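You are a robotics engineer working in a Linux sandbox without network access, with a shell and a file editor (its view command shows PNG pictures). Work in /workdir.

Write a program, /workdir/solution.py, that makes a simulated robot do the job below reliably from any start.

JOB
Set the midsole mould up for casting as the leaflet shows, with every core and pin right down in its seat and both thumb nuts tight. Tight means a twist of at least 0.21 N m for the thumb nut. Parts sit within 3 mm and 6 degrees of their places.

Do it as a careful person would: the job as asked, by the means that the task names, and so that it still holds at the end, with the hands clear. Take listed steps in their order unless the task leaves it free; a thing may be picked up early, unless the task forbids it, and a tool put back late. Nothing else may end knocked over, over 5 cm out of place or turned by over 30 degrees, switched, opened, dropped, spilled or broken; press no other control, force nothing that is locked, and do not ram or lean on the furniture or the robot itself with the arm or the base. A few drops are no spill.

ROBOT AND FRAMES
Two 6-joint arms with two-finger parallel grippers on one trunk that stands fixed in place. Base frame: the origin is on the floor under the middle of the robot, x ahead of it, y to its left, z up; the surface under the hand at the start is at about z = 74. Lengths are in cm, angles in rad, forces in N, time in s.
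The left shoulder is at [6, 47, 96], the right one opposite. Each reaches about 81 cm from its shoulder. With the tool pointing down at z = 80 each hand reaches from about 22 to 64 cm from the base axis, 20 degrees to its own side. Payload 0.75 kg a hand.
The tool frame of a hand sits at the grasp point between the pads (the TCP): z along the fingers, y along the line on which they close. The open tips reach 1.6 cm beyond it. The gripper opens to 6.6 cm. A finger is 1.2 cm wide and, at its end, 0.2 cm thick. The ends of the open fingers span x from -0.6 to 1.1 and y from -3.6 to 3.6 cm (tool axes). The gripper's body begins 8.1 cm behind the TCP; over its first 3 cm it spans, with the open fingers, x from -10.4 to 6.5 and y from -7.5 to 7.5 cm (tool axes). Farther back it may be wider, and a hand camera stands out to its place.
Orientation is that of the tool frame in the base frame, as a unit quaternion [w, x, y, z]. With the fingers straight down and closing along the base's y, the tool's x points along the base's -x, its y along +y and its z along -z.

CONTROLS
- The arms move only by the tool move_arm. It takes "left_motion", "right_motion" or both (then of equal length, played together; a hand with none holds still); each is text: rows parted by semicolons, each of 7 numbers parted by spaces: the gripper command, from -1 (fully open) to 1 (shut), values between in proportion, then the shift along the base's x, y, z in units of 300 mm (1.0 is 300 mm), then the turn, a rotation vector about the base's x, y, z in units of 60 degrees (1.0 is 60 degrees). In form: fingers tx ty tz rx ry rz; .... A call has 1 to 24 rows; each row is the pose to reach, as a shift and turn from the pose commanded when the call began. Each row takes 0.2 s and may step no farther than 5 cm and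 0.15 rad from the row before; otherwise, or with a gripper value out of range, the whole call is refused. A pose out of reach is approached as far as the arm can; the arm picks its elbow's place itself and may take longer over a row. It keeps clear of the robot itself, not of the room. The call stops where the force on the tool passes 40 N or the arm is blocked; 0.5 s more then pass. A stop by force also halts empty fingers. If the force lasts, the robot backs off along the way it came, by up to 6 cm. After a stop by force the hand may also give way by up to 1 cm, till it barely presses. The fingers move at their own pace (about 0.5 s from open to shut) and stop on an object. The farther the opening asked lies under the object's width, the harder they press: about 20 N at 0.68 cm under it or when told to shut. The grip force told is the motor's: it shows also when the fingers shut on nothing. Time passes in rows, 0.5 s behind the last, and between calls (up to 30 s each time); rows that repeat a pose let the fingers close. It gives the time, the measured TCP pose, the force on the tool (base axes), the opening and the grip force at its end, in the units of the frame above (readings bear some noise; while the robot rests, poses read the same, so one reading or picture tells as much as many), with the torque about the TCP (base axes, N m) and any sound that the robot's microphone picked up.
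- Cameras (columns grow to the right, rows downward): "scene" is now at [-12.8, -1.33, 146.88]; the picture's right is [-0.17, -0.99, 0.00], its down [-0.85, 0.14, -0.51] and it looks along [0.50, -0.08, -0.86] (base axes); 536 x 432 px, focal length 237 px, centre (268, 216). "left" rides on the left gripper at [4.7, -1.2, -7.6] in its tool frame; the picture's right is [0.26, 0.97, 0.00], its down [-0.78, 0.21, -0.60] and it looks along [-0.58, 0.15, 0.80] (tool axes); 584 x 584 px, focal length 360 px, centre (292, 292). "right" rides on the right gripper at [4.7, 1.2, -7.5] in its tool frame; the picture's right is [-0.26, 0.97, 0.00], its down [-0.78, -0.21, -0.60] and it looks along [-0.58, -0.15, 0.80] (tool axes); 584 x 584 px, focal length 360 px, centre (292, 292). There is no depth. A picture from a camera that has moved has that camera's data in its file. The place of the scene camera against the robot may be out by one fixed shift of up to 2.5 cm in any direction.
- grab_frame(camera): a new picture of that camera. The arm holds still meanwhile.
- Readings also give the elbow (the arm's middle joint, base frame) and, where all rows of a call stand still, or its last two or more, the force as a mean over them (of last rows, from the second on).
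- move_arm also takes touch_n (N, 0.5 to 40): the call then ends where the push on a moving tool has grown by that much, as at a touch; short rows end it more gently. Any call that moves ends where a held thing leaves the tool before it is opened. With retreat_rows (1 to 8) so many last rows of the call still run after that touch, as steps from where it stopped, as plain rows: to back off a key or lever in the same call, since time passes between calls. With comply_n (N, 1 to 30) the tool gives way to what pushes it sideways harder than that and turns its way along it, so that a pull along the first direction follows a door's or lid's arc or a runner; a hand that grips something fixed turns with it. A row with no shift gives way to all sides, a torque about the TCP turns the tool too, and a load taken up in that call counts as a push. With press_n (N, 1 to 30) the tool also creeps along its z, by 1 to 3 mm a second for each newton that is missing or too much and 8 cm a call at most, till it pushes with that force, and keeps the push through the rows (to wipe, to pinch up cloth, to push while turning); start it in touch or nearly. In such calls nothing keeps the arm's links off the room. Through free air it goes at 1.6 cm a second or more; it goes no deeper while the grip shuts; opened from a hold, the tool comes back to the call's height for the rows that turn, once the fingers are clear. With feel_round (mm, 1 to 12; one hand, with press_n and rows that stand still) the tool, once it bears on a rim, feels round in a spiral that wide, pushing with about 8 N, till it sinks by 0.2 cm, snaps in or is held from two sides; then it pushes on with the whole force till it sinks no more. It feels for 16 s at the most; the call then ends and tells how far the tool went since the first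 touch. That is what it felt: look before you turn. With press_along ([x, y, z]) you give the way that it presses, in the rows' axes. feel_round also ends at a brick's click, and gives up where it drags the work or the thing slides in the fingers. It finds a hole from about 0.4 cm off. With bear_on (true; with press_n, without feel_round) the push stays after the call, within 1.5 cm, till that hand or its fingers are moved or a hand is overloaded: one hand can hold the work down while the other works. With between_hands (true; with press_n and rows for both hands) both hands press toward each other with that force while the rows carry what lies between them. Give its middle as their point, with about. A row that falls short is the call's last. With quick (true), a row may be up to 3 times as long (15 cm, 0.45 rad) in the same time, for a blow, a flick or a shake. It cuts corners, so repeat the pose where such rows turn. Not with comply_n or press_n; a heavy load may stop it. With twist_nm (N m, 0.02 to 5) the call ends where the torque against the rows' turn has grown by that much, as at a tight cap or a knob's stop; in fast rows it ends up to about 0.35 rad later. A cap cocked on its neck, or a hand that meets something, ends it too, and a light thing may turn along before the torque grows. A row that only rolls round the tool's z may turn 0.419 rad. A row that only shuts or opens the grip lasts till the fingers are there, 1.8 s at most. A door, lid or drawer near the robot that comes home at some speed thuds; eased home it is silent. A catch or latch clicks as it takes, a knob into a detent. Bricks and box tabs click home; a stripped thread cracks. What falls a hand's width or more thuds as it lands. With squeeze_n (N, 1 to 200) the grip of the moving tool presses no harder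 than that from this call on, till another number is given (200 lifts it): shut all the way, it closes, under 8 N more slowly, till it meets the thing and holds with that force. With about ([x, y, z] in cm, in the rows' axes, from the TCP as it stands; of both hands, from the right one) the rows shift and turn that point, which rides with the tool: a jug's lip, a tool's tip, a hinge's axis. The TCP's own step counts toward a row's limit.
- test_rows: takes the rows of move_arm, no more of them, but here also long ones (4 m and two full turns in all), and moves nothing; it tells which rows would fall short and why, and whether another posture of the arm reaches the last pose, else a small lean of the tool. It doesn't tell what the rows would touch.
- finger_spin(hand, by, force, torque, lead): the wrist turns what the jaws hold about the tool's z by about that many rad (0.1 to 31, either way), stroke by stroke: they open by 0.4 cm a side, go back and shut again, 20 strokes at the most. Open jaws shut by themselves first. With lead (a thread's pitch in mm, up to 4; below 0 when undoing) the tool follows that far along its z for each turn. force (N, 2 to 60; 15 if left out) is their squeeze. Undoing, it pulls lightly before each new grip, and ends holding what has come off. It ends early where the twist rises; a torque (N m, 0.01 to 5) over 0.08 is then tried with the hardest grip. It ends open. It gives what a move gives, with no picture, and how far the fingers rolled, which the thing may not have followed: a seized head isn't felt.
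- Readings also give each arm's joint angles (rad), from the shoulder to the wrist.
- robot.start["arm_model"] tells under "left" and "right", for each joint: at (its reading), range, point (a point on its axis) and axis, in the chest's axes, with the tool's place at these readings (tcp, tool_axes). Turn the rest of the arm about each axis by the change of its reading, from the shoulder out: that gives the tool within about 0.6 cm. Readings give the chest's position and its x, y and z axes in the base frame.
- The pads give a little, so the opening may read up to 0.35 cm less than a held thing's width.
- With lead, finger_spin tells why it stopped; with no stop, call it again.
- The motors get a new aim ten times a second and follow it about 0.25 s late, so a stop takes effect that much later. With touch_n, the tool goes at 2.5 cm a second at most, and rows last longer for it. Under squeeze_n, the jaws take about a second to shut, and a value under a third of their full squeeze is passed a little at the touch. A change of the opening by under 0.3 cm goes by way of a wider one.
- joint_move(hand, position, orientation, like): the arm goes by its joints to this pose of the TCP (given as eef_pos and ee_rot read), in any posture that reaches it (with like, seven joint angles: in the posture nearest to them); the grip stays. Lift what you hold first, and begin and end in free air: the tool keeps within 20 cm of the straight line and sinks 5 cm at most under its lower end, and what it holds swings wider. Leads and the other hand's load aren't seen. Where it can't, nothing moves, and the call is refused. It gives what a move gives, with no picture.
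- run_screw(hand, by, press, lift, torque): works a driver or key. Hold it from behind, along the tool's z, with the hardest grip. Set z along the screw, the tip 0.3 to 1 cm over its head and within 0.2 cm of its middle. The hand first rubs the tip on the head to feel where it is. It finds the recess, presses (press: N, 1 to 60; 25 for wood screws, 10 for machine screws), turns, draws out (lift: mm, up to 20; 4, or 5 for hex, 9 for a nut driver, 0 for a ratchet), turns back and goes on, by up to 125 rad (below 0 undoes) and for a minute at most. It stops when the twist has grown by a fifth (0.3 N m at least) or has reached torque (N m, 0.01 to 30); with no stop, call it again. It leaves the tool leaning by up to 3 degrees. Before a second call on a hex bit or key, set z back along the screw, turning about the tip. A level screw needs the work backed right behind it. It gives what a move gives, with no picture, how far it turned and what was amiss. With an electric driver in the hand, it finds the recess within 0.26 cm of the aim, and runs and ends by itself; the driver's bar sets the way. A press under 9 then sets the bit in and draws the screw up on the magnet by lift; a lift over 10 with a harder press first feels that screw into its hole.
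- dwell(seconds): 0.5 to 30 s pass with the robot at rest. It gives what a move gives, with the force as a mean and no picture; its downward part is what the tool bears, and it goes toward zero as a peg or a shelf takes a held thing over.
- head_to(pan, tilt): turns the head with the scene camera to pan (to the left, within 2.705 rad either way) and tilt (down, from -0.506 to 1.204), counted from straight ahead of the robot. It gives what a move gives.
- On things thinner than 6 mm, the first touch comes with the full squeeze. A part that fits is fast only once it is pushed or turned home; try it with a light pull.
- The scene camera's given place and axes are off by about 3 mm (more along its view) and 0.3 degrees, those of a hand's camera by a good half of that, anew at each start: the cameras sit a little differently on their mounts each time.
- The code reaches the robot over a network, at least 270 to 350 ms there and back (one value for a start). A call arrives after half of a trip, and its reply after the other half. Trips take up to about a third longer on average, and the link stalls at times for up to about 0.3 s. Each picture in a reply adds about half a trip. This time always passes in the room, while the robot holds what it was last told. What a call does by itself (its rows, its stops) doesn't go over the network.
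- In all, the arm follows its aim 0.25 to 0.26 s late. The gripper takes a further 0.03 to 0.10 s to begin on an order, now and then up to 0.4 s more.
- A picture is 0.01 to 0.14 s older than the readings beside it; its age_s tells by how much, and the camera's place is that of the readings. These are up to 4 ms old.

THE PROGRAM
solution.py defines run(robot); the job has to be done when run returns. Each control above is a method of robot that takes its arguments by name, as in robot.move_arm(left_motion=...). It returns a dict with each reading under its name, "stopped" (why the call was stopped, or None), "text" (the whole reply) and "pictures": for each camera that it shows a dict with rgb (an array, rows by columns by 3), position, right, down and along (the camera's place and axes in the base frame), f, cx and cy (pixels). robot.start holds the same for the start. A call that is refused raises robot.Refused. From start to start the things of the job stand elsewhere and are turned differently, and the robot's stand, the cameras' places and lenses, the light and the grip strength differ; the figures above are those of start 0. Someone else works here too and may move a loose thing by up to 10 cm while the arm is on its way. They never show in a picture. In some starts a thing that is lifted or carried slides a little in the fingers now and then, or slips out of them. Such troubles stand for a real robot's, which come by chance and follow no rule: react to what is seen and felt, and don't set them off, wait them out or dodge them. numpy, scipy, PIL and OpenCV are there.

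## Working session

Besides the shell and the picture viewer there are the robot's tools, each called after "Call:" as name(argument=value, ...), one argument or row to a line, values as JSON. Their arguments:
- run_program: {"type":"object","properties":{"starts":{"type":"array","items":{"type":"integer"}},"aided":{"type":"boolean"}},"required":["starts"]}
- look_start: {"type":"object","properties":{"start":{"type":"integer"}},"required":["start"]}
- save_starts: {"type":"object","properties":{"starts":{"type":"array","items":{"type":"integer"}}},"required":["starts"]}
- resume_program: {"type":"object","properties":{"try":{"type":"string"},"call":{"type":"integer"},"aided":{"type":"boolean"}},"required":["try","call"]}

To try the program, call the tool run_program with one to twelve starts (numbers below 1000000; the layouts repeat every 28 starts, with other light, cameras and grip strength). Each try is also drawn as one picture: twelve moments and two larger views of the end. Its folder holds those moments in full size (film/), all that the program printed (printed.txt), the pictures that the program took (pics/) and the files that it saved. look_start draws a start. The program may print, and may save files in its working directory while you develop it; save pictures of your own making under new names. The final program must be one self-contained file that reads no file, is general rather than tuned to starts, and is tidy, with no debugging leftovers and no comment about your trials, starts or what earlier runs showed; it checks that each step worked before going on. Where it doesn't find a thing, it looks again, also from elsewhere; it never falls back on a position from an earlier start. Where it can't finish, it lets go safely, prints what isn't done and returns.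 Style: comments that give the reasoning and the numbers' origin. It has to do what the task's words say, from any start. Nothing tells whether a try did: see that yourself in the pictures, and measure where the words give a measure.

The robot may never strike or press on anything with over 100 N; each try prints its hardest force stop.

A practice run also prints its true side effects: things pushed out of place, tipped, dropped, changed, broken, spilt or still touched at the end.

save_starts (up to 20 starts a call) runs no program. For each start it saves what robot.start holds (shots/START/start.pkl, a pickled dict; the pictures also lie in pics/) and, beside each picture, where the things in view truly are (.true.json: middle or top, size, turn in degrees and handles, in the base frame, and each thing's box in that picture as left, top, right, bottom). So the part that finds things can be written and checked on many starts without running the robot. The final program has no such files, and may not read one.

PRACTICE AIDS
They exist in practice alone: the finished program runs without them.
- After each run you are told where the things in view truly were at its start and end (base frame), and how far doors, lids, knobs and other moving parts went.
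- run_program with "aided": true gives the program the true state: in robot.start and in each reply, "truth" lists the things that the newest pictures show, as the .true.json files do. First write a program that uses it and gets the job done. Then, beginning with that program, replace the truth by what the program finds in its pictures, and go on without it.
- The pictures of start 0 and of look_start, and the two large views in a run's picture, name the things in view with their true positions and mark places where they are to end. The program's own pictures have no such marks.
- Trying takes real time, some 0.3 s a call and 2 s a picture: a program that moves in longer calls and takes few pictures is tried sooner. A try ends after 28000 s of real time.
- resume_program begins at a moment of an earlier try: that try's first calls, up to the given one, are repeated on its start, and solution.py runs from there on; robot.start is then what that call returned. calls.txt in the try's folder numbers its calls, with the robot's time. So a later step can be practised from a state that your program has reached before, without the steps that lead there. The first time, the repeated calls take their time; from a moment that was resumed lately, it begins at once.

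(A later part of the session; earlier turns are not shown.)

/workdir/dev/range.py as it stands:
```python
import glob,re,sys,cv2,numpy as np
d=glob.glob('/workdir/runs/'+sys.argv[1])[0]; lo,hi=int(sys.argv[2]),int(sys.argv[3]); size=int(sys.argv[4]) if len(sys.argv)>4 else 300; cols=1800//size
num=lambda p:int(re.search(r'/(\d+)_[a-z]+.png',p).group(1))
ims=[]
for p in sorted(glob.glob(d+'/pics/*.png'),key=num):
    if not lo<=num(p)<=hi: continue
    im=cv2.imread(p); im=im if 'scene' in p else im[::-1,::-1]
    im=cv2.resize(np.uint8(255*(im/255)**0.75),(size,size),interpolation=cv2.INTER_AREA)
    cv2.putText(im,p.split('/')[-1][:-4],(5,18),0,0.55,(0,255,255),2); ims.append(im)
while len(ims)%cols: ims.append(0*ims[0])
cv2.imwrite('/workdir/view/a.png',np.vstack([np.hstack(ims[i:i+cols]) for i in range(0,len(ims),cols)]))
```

View /workdir/view/toe044.png

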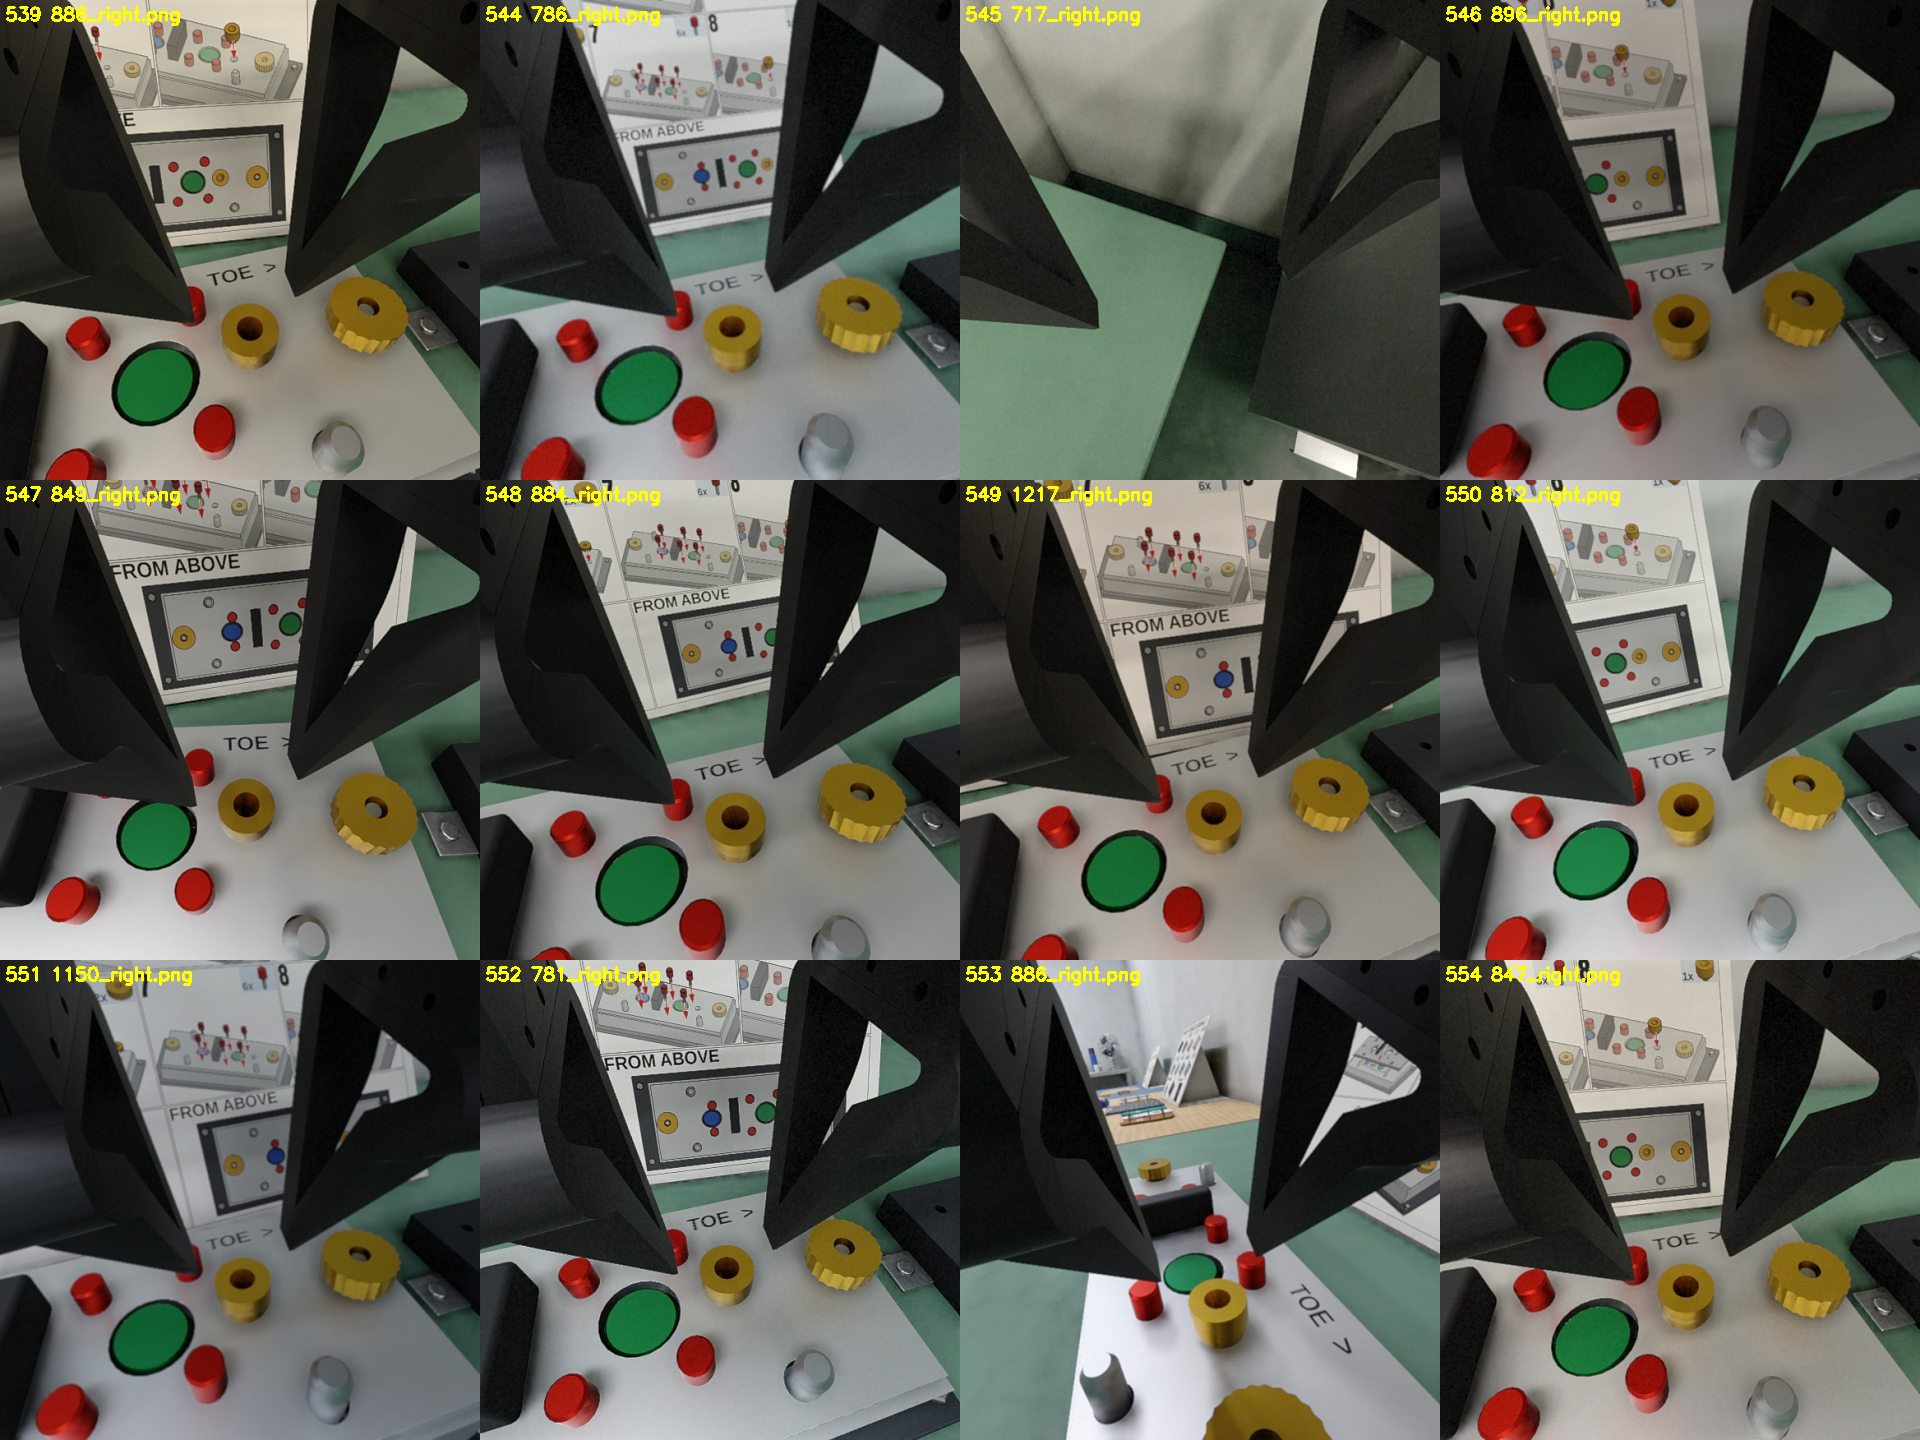

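View /workdir/view/a.png

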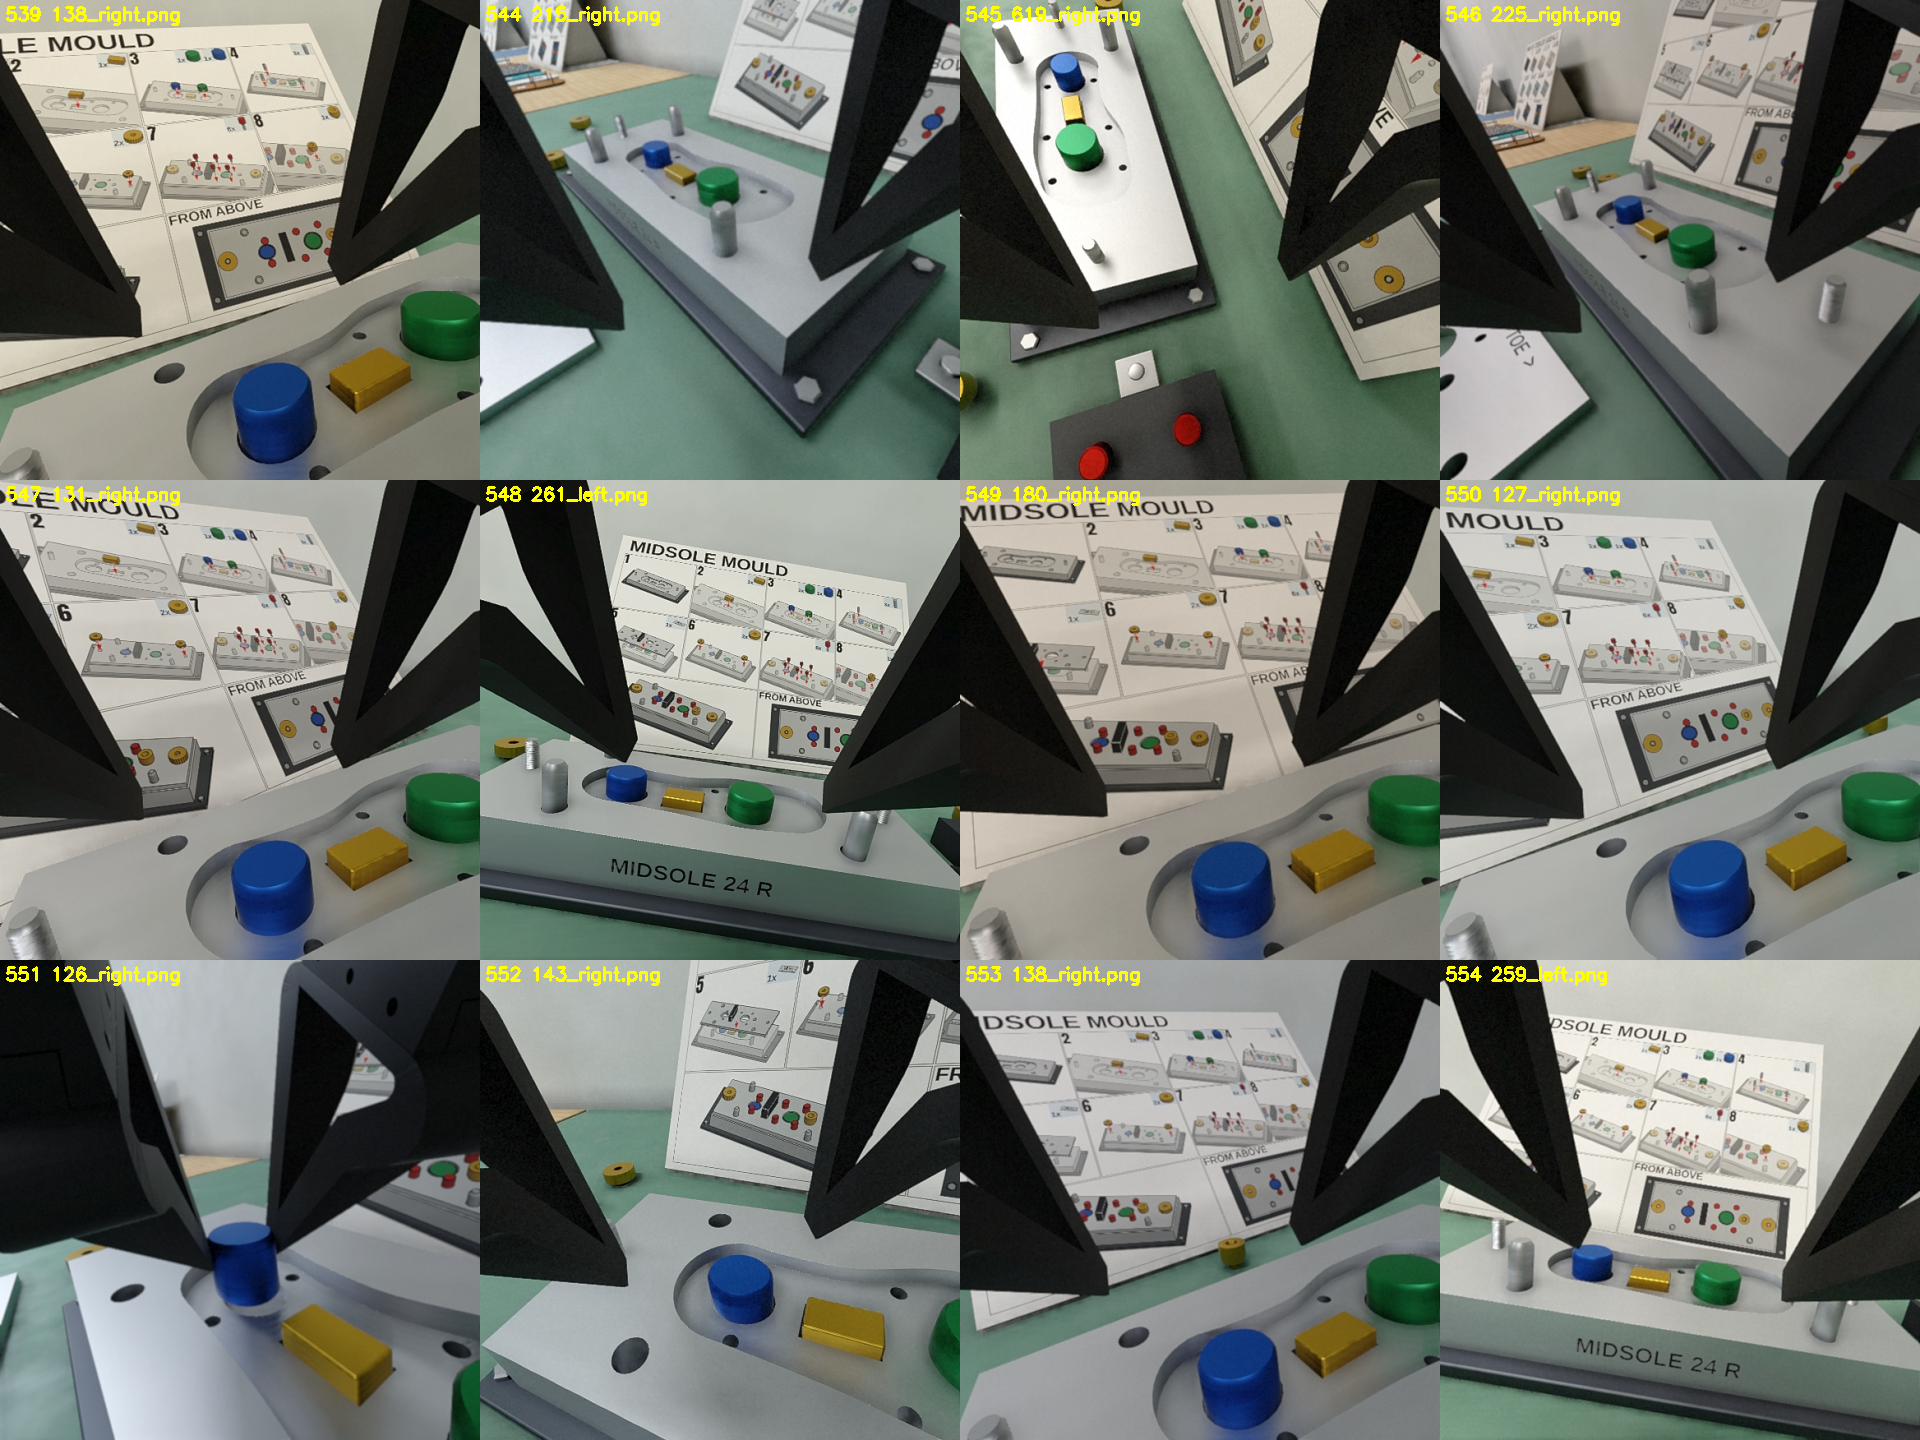

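View /workdir/view/b.png

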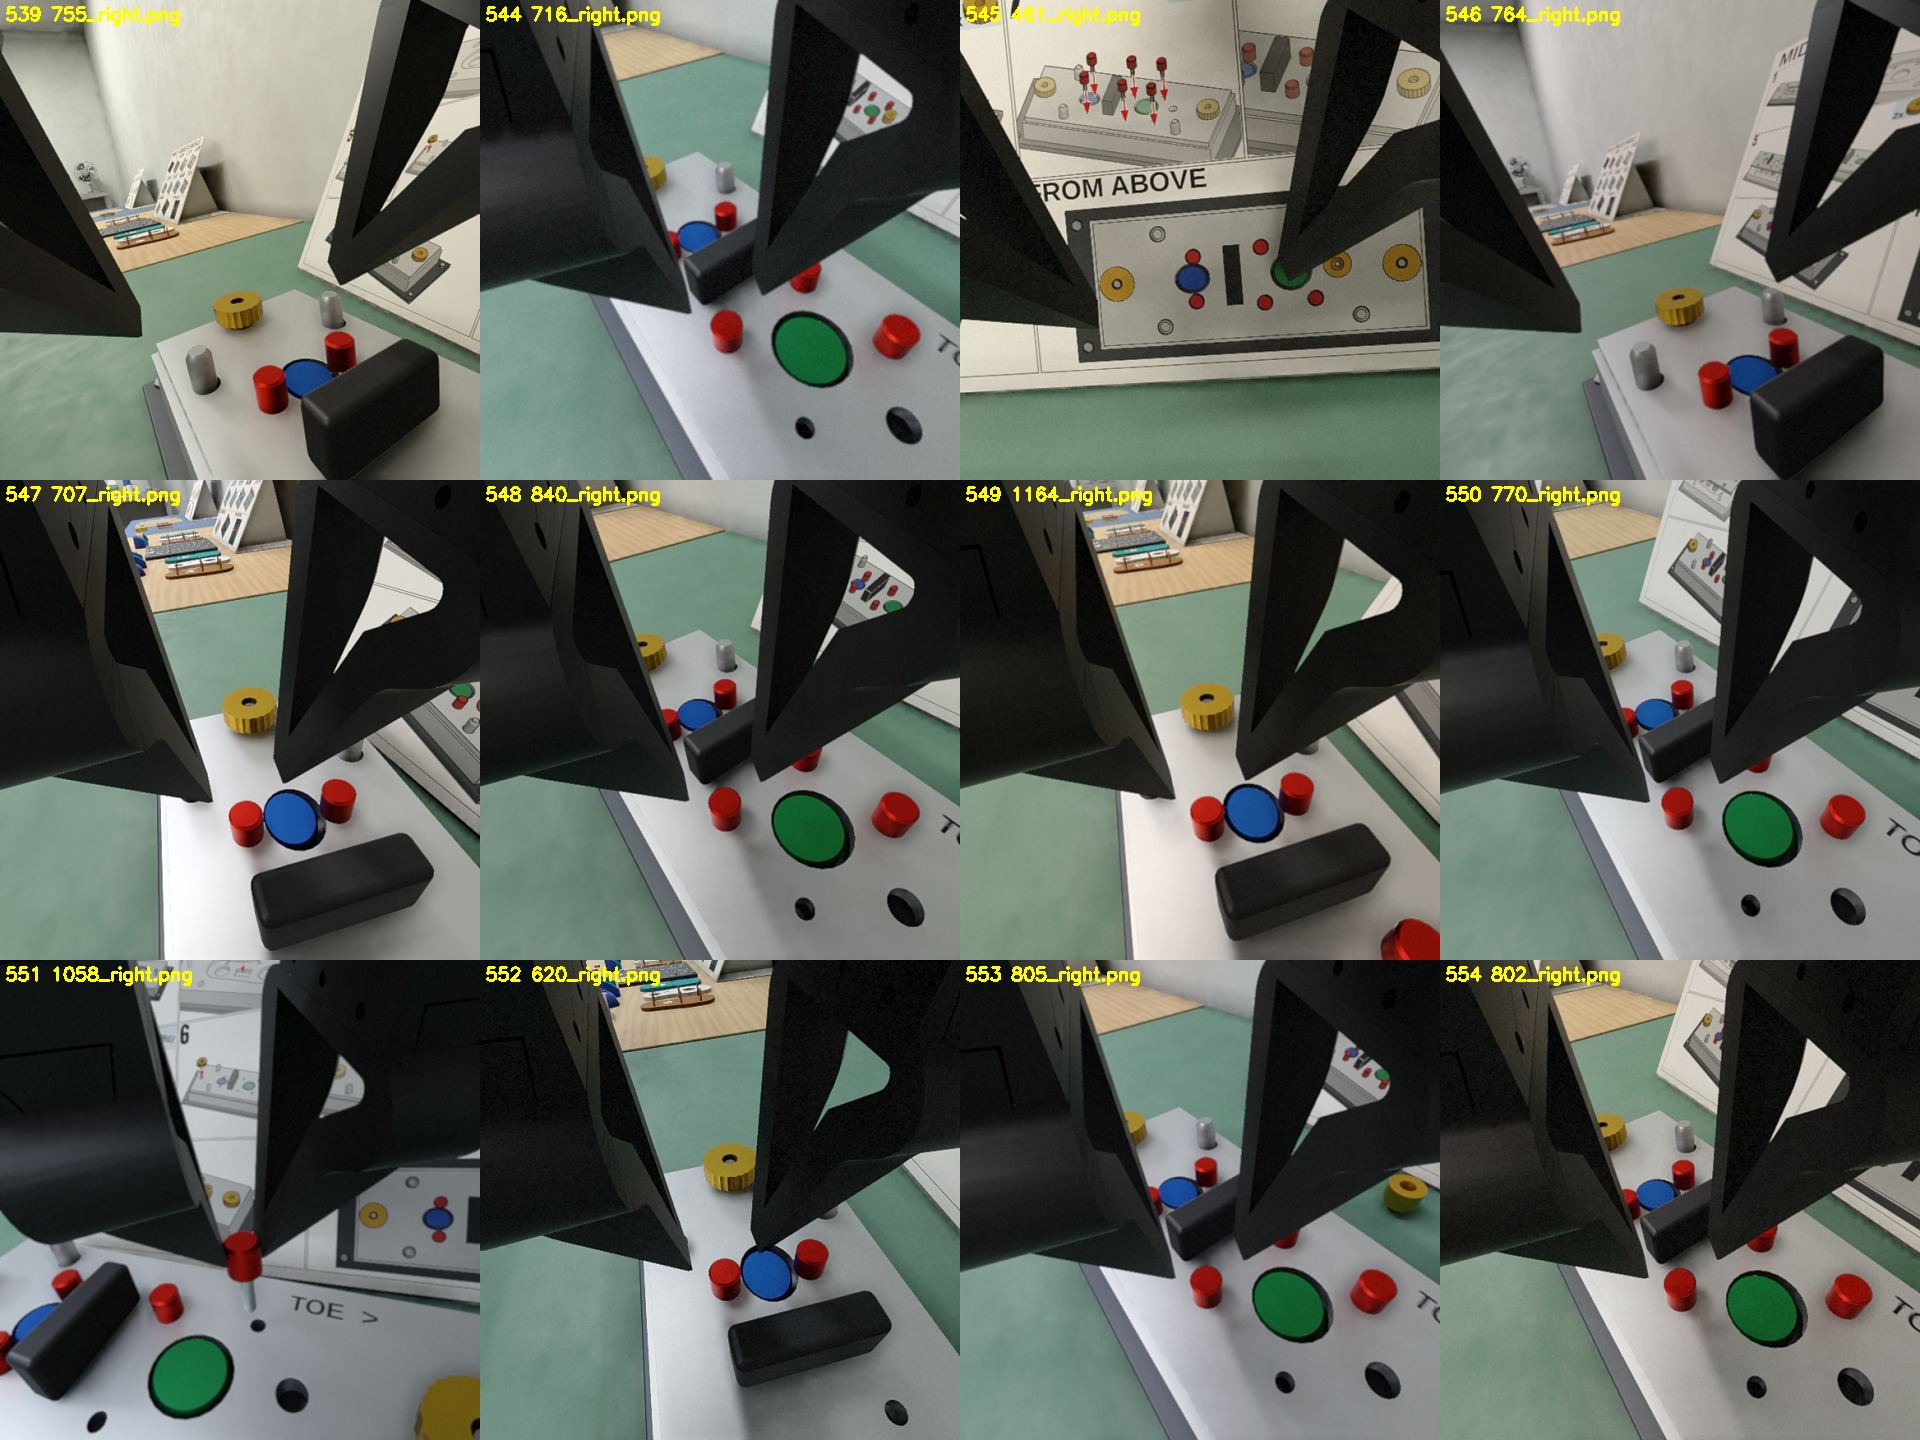

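```bash
cd /workdir; ls runs | tail -14; cat runs/044_start545/printed.txt; ls runs/044_start545 runs/044_start545/pics | head -150
```

```text
042_start542
042_start543
044_start539
044_start544
044_start545
044_start546
044_start547
044_start548
044_start549
044_start550
044_start551
044_start552
044_start553
044_start554
stopped in row 8 (right hand): the held thing left the tool; the commanded pose is now the measured one
the fingers didn't close on the guide pin
the guide pin can't be gripped where it lies
the guide pin can't be gripped where it lies
the guide pin can't be gripped where it lies
the guide pin can't be gripped where it lies
the guide pin can't be gripped where it lies
Gave up: no guide pin is to be found
Not done: guide pin, cover plate, thumb nut, thumb nut, core pin, core pin, core pin, core pin, core pin, core pin, sprue bush
runs/044_start545:
calls.txt
film
film.png
pics
printed.txt
solution.py

runs/044_start545/pics:
000_left.json
000_left.png
000_right.json
000_right.png
000_scene.json
000_scene.png
005_scene.json
005_scene.png
008_right.json
008_right.png
010_right.json
010_right.png
013_right.json
013_right.png
016_right.json
016_right.png
019_right.json
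019_right.png
022_right.json
022_right.png
031_right.json
031_right.png
035_right.json
035_right.png
052_right.json
052_right.png
055_right.json
055_right.png
057_right.json
057_right.png
061_right.json
061_right.png
063_right.json
063_right.png
067_right.json
067_right.png
069_right.json
069_right.png
072_right.json
072_right.png
077_right.json
077_right.png
081_right.json
081_right.png
089_right.json
089_right.png
092_right.json
092_right.png
094_right.json
094_right.png
097_right.json
097_right.png
099_right.json
099_right.png
101_right.json
101_right.png
104_right.json
104_right.png
106_right.json
106_right.png
109_right.json
109_right.png
111_right.json
111_right.png
113_right.json
113_right.png
117_right.json
117_right.png
125_right.json
125_right.png
129_right.json
129_right.png
140_right.json
140_right.png
142_right.json
142_right.png
145_right.json
145_right.png
147_right.json
147_right.png
149_right.json
149_right.png
151_right.json
151_right.png
155_right.json
155_right.png
157_right.json
157_right.png
159_right.json
159_right.png
165_right.json
165_right.png
168_right.json
168_right.png
170_right.json
170_right.png
184_right.json
184_right.png
187_right.json
187_right.png
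195_right.json
195_right.png
200_right.json
200_right.png
202_right.json
202_right.png
204_right.json
204_right.png
207_right.json
207_right.png
209_right.json
209_right.png
211_right.json
211_right.png
213_right.json
213_right.png
216_right.json
216_right.png
218_right.json
218_right.png
220_right.json
220_right.png
226_right.json
226_right.png
229_right.json
229_right.png
241_right.json
241_right.png
245_scene.json
245_scene.png
247_right.json
247_right.png
249_right.json
249_right.png
251_right.json
251_right.png
253_right.json
253_right.png
256_right.json
256_right.png
258_right.json
```

```bash
cd /workdir; sed -n 225,330p runs/044_start545/calls.txt | cut -c1-200; python3 dev/range.py 044_start545 226 330 400
```

```text
225 518.8 s move_arm
226 519.1 s grab_frame
227 523.7 s move_arm
228 524.0 s grab_frame
229 532.6 s move_arm
230 532.9 s grab_frame
231 537.5 s move_arm
232 537.8 s grab_frame
233 543.5 s move_arm
234 549.2 s move_arm
235 549.5 s grab_frame
236 553.6 s move_arm
237 553.9 s grab_frame
238 558.6 s move_arm
239 559.0 s grab_frame
240 563.2 s move_arm
241 563.5 s grab_frame
242 571.9 s move_arm
243 575.6 s move_arm
244 575.9 s grab_frame
245 580.1 s move_arm
246 580.4 s grab_frame
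247 585.4 s move_arm
248 585.7 s grab_frame
249 591.6 s move_arm
250 591.9 s grab_frame
251 603.3 s move_arm
252 608.7 s move_arm
253 609.1 s grab_frame
254 612.9 s move_arm
255 613.2 s grab_frame
256 616.9 s move_arm
257 617.2 s grab_frame
258 627.6 s move_arm
259 628.6 s move_arm
260 633.5 s move_arm
261 633.8 s grab_frame
262 641.2 s move_arm
263 641.5 s grab_frame
264 647.4 s move_arm
265 649.1 s move_arm
266 654.7 s move_arm
267 655.0 s grab_frame
268 659.2 s move_arm
269 659.5 s grab_frame
270 668.4 s move_arm
271 673.9 s move_arm
272 678.8 s move_arm
273 679.1 s grab_frame
274 686.2 s move_arm
275 686.5 s grab_frame
276 690.3 s move_arm
277 690.6 s grab_frame
278 695.3 s move_arm
279 695.6 s grab_frame
280 701.6 s move_arm
281 702.0 s grab_frame
282 709.5 s move_arm
283 709.8 s grab_frame
284 715.7 s move_arm
285 718.1 s move_arm
286 723.6 s move_arm
287 723.9 s grab_frame
288 728.6 s move_arm
289 728.9 s grab_frame
290 739.5 s move_arm
291 744.0 s move_arm
292 744.3 s grab_frame
293 750.0 s move_arm
294 750.3 s grab_frame
295 754.2 s move_arm
296 754.5 s grab_frame
297 758.1 s move_arm
298 758.4 s grab_frame
299 765.0 s move_arm
300 765.3 s grab_frame
301 771.1 s move_arm
302 771.4 s grab_frame
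303 774.3 s move_arm
304 774.6 s grab_frame
305 777.5 s move_arm
306 777.8 s grab_frame
307 787.7 s move_arm
308 788.0 s grab_frame
309 790.9 s move_arm
310 792.4 s move_arm
311 793.8 s move_arm
312 795.2 s move_arm
313 797.0 s move_arm
314 799.1 s move_arm
315 801.5 s move_arm
316 802.9 s move_arm
317 805.3 s move_arm
318 807.6 s move_arm
319 807.9 s grab_frame
320 810.8 s move_arm
321 811.1 s grab_frame
322 815.8 s move_arm
323 816.1 s grab_frame
324 826.9 s move_arm
325 828.2 s head_to
326 828.5 s grab_frame
327 833.7 s move_arm
328 834.1 s grab_frame
329 837.7 s move_arm
330 838.1 s grab_frame
```

```bash
cd /workdir; wc -l src/*; grep -n "can't be gripped\|didn't close\|def bears\|def grips\|def pick\|def stand\|def fetch" src/*.py
```

```text
   116 src/00_head.py
   137 src/10_solids.py
   109 src/20_shapes.py
   125 src/25_parts.py
   317 src/30_vision.py
   343 src/40_arm.py
   348 src/50_bench.py
   333 src/60_plan.py
   324 src/70_hands.py
   376 src/80_job.py
  2528 total
src/50_bench.py:77:    def bears(self, points):
src/60_plan.py:45:def grips_for(kind):
src/70_hands.py:200:            raise Setback(f"the fingers didn't close on the {kind.name}")
src/80_job.py:178:            raise Setback(f"the {kind.name} can't be gripped where it lies")
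src/80_job.py:292:                raise Setback("the fingers didn't close on the thumb nut")
```

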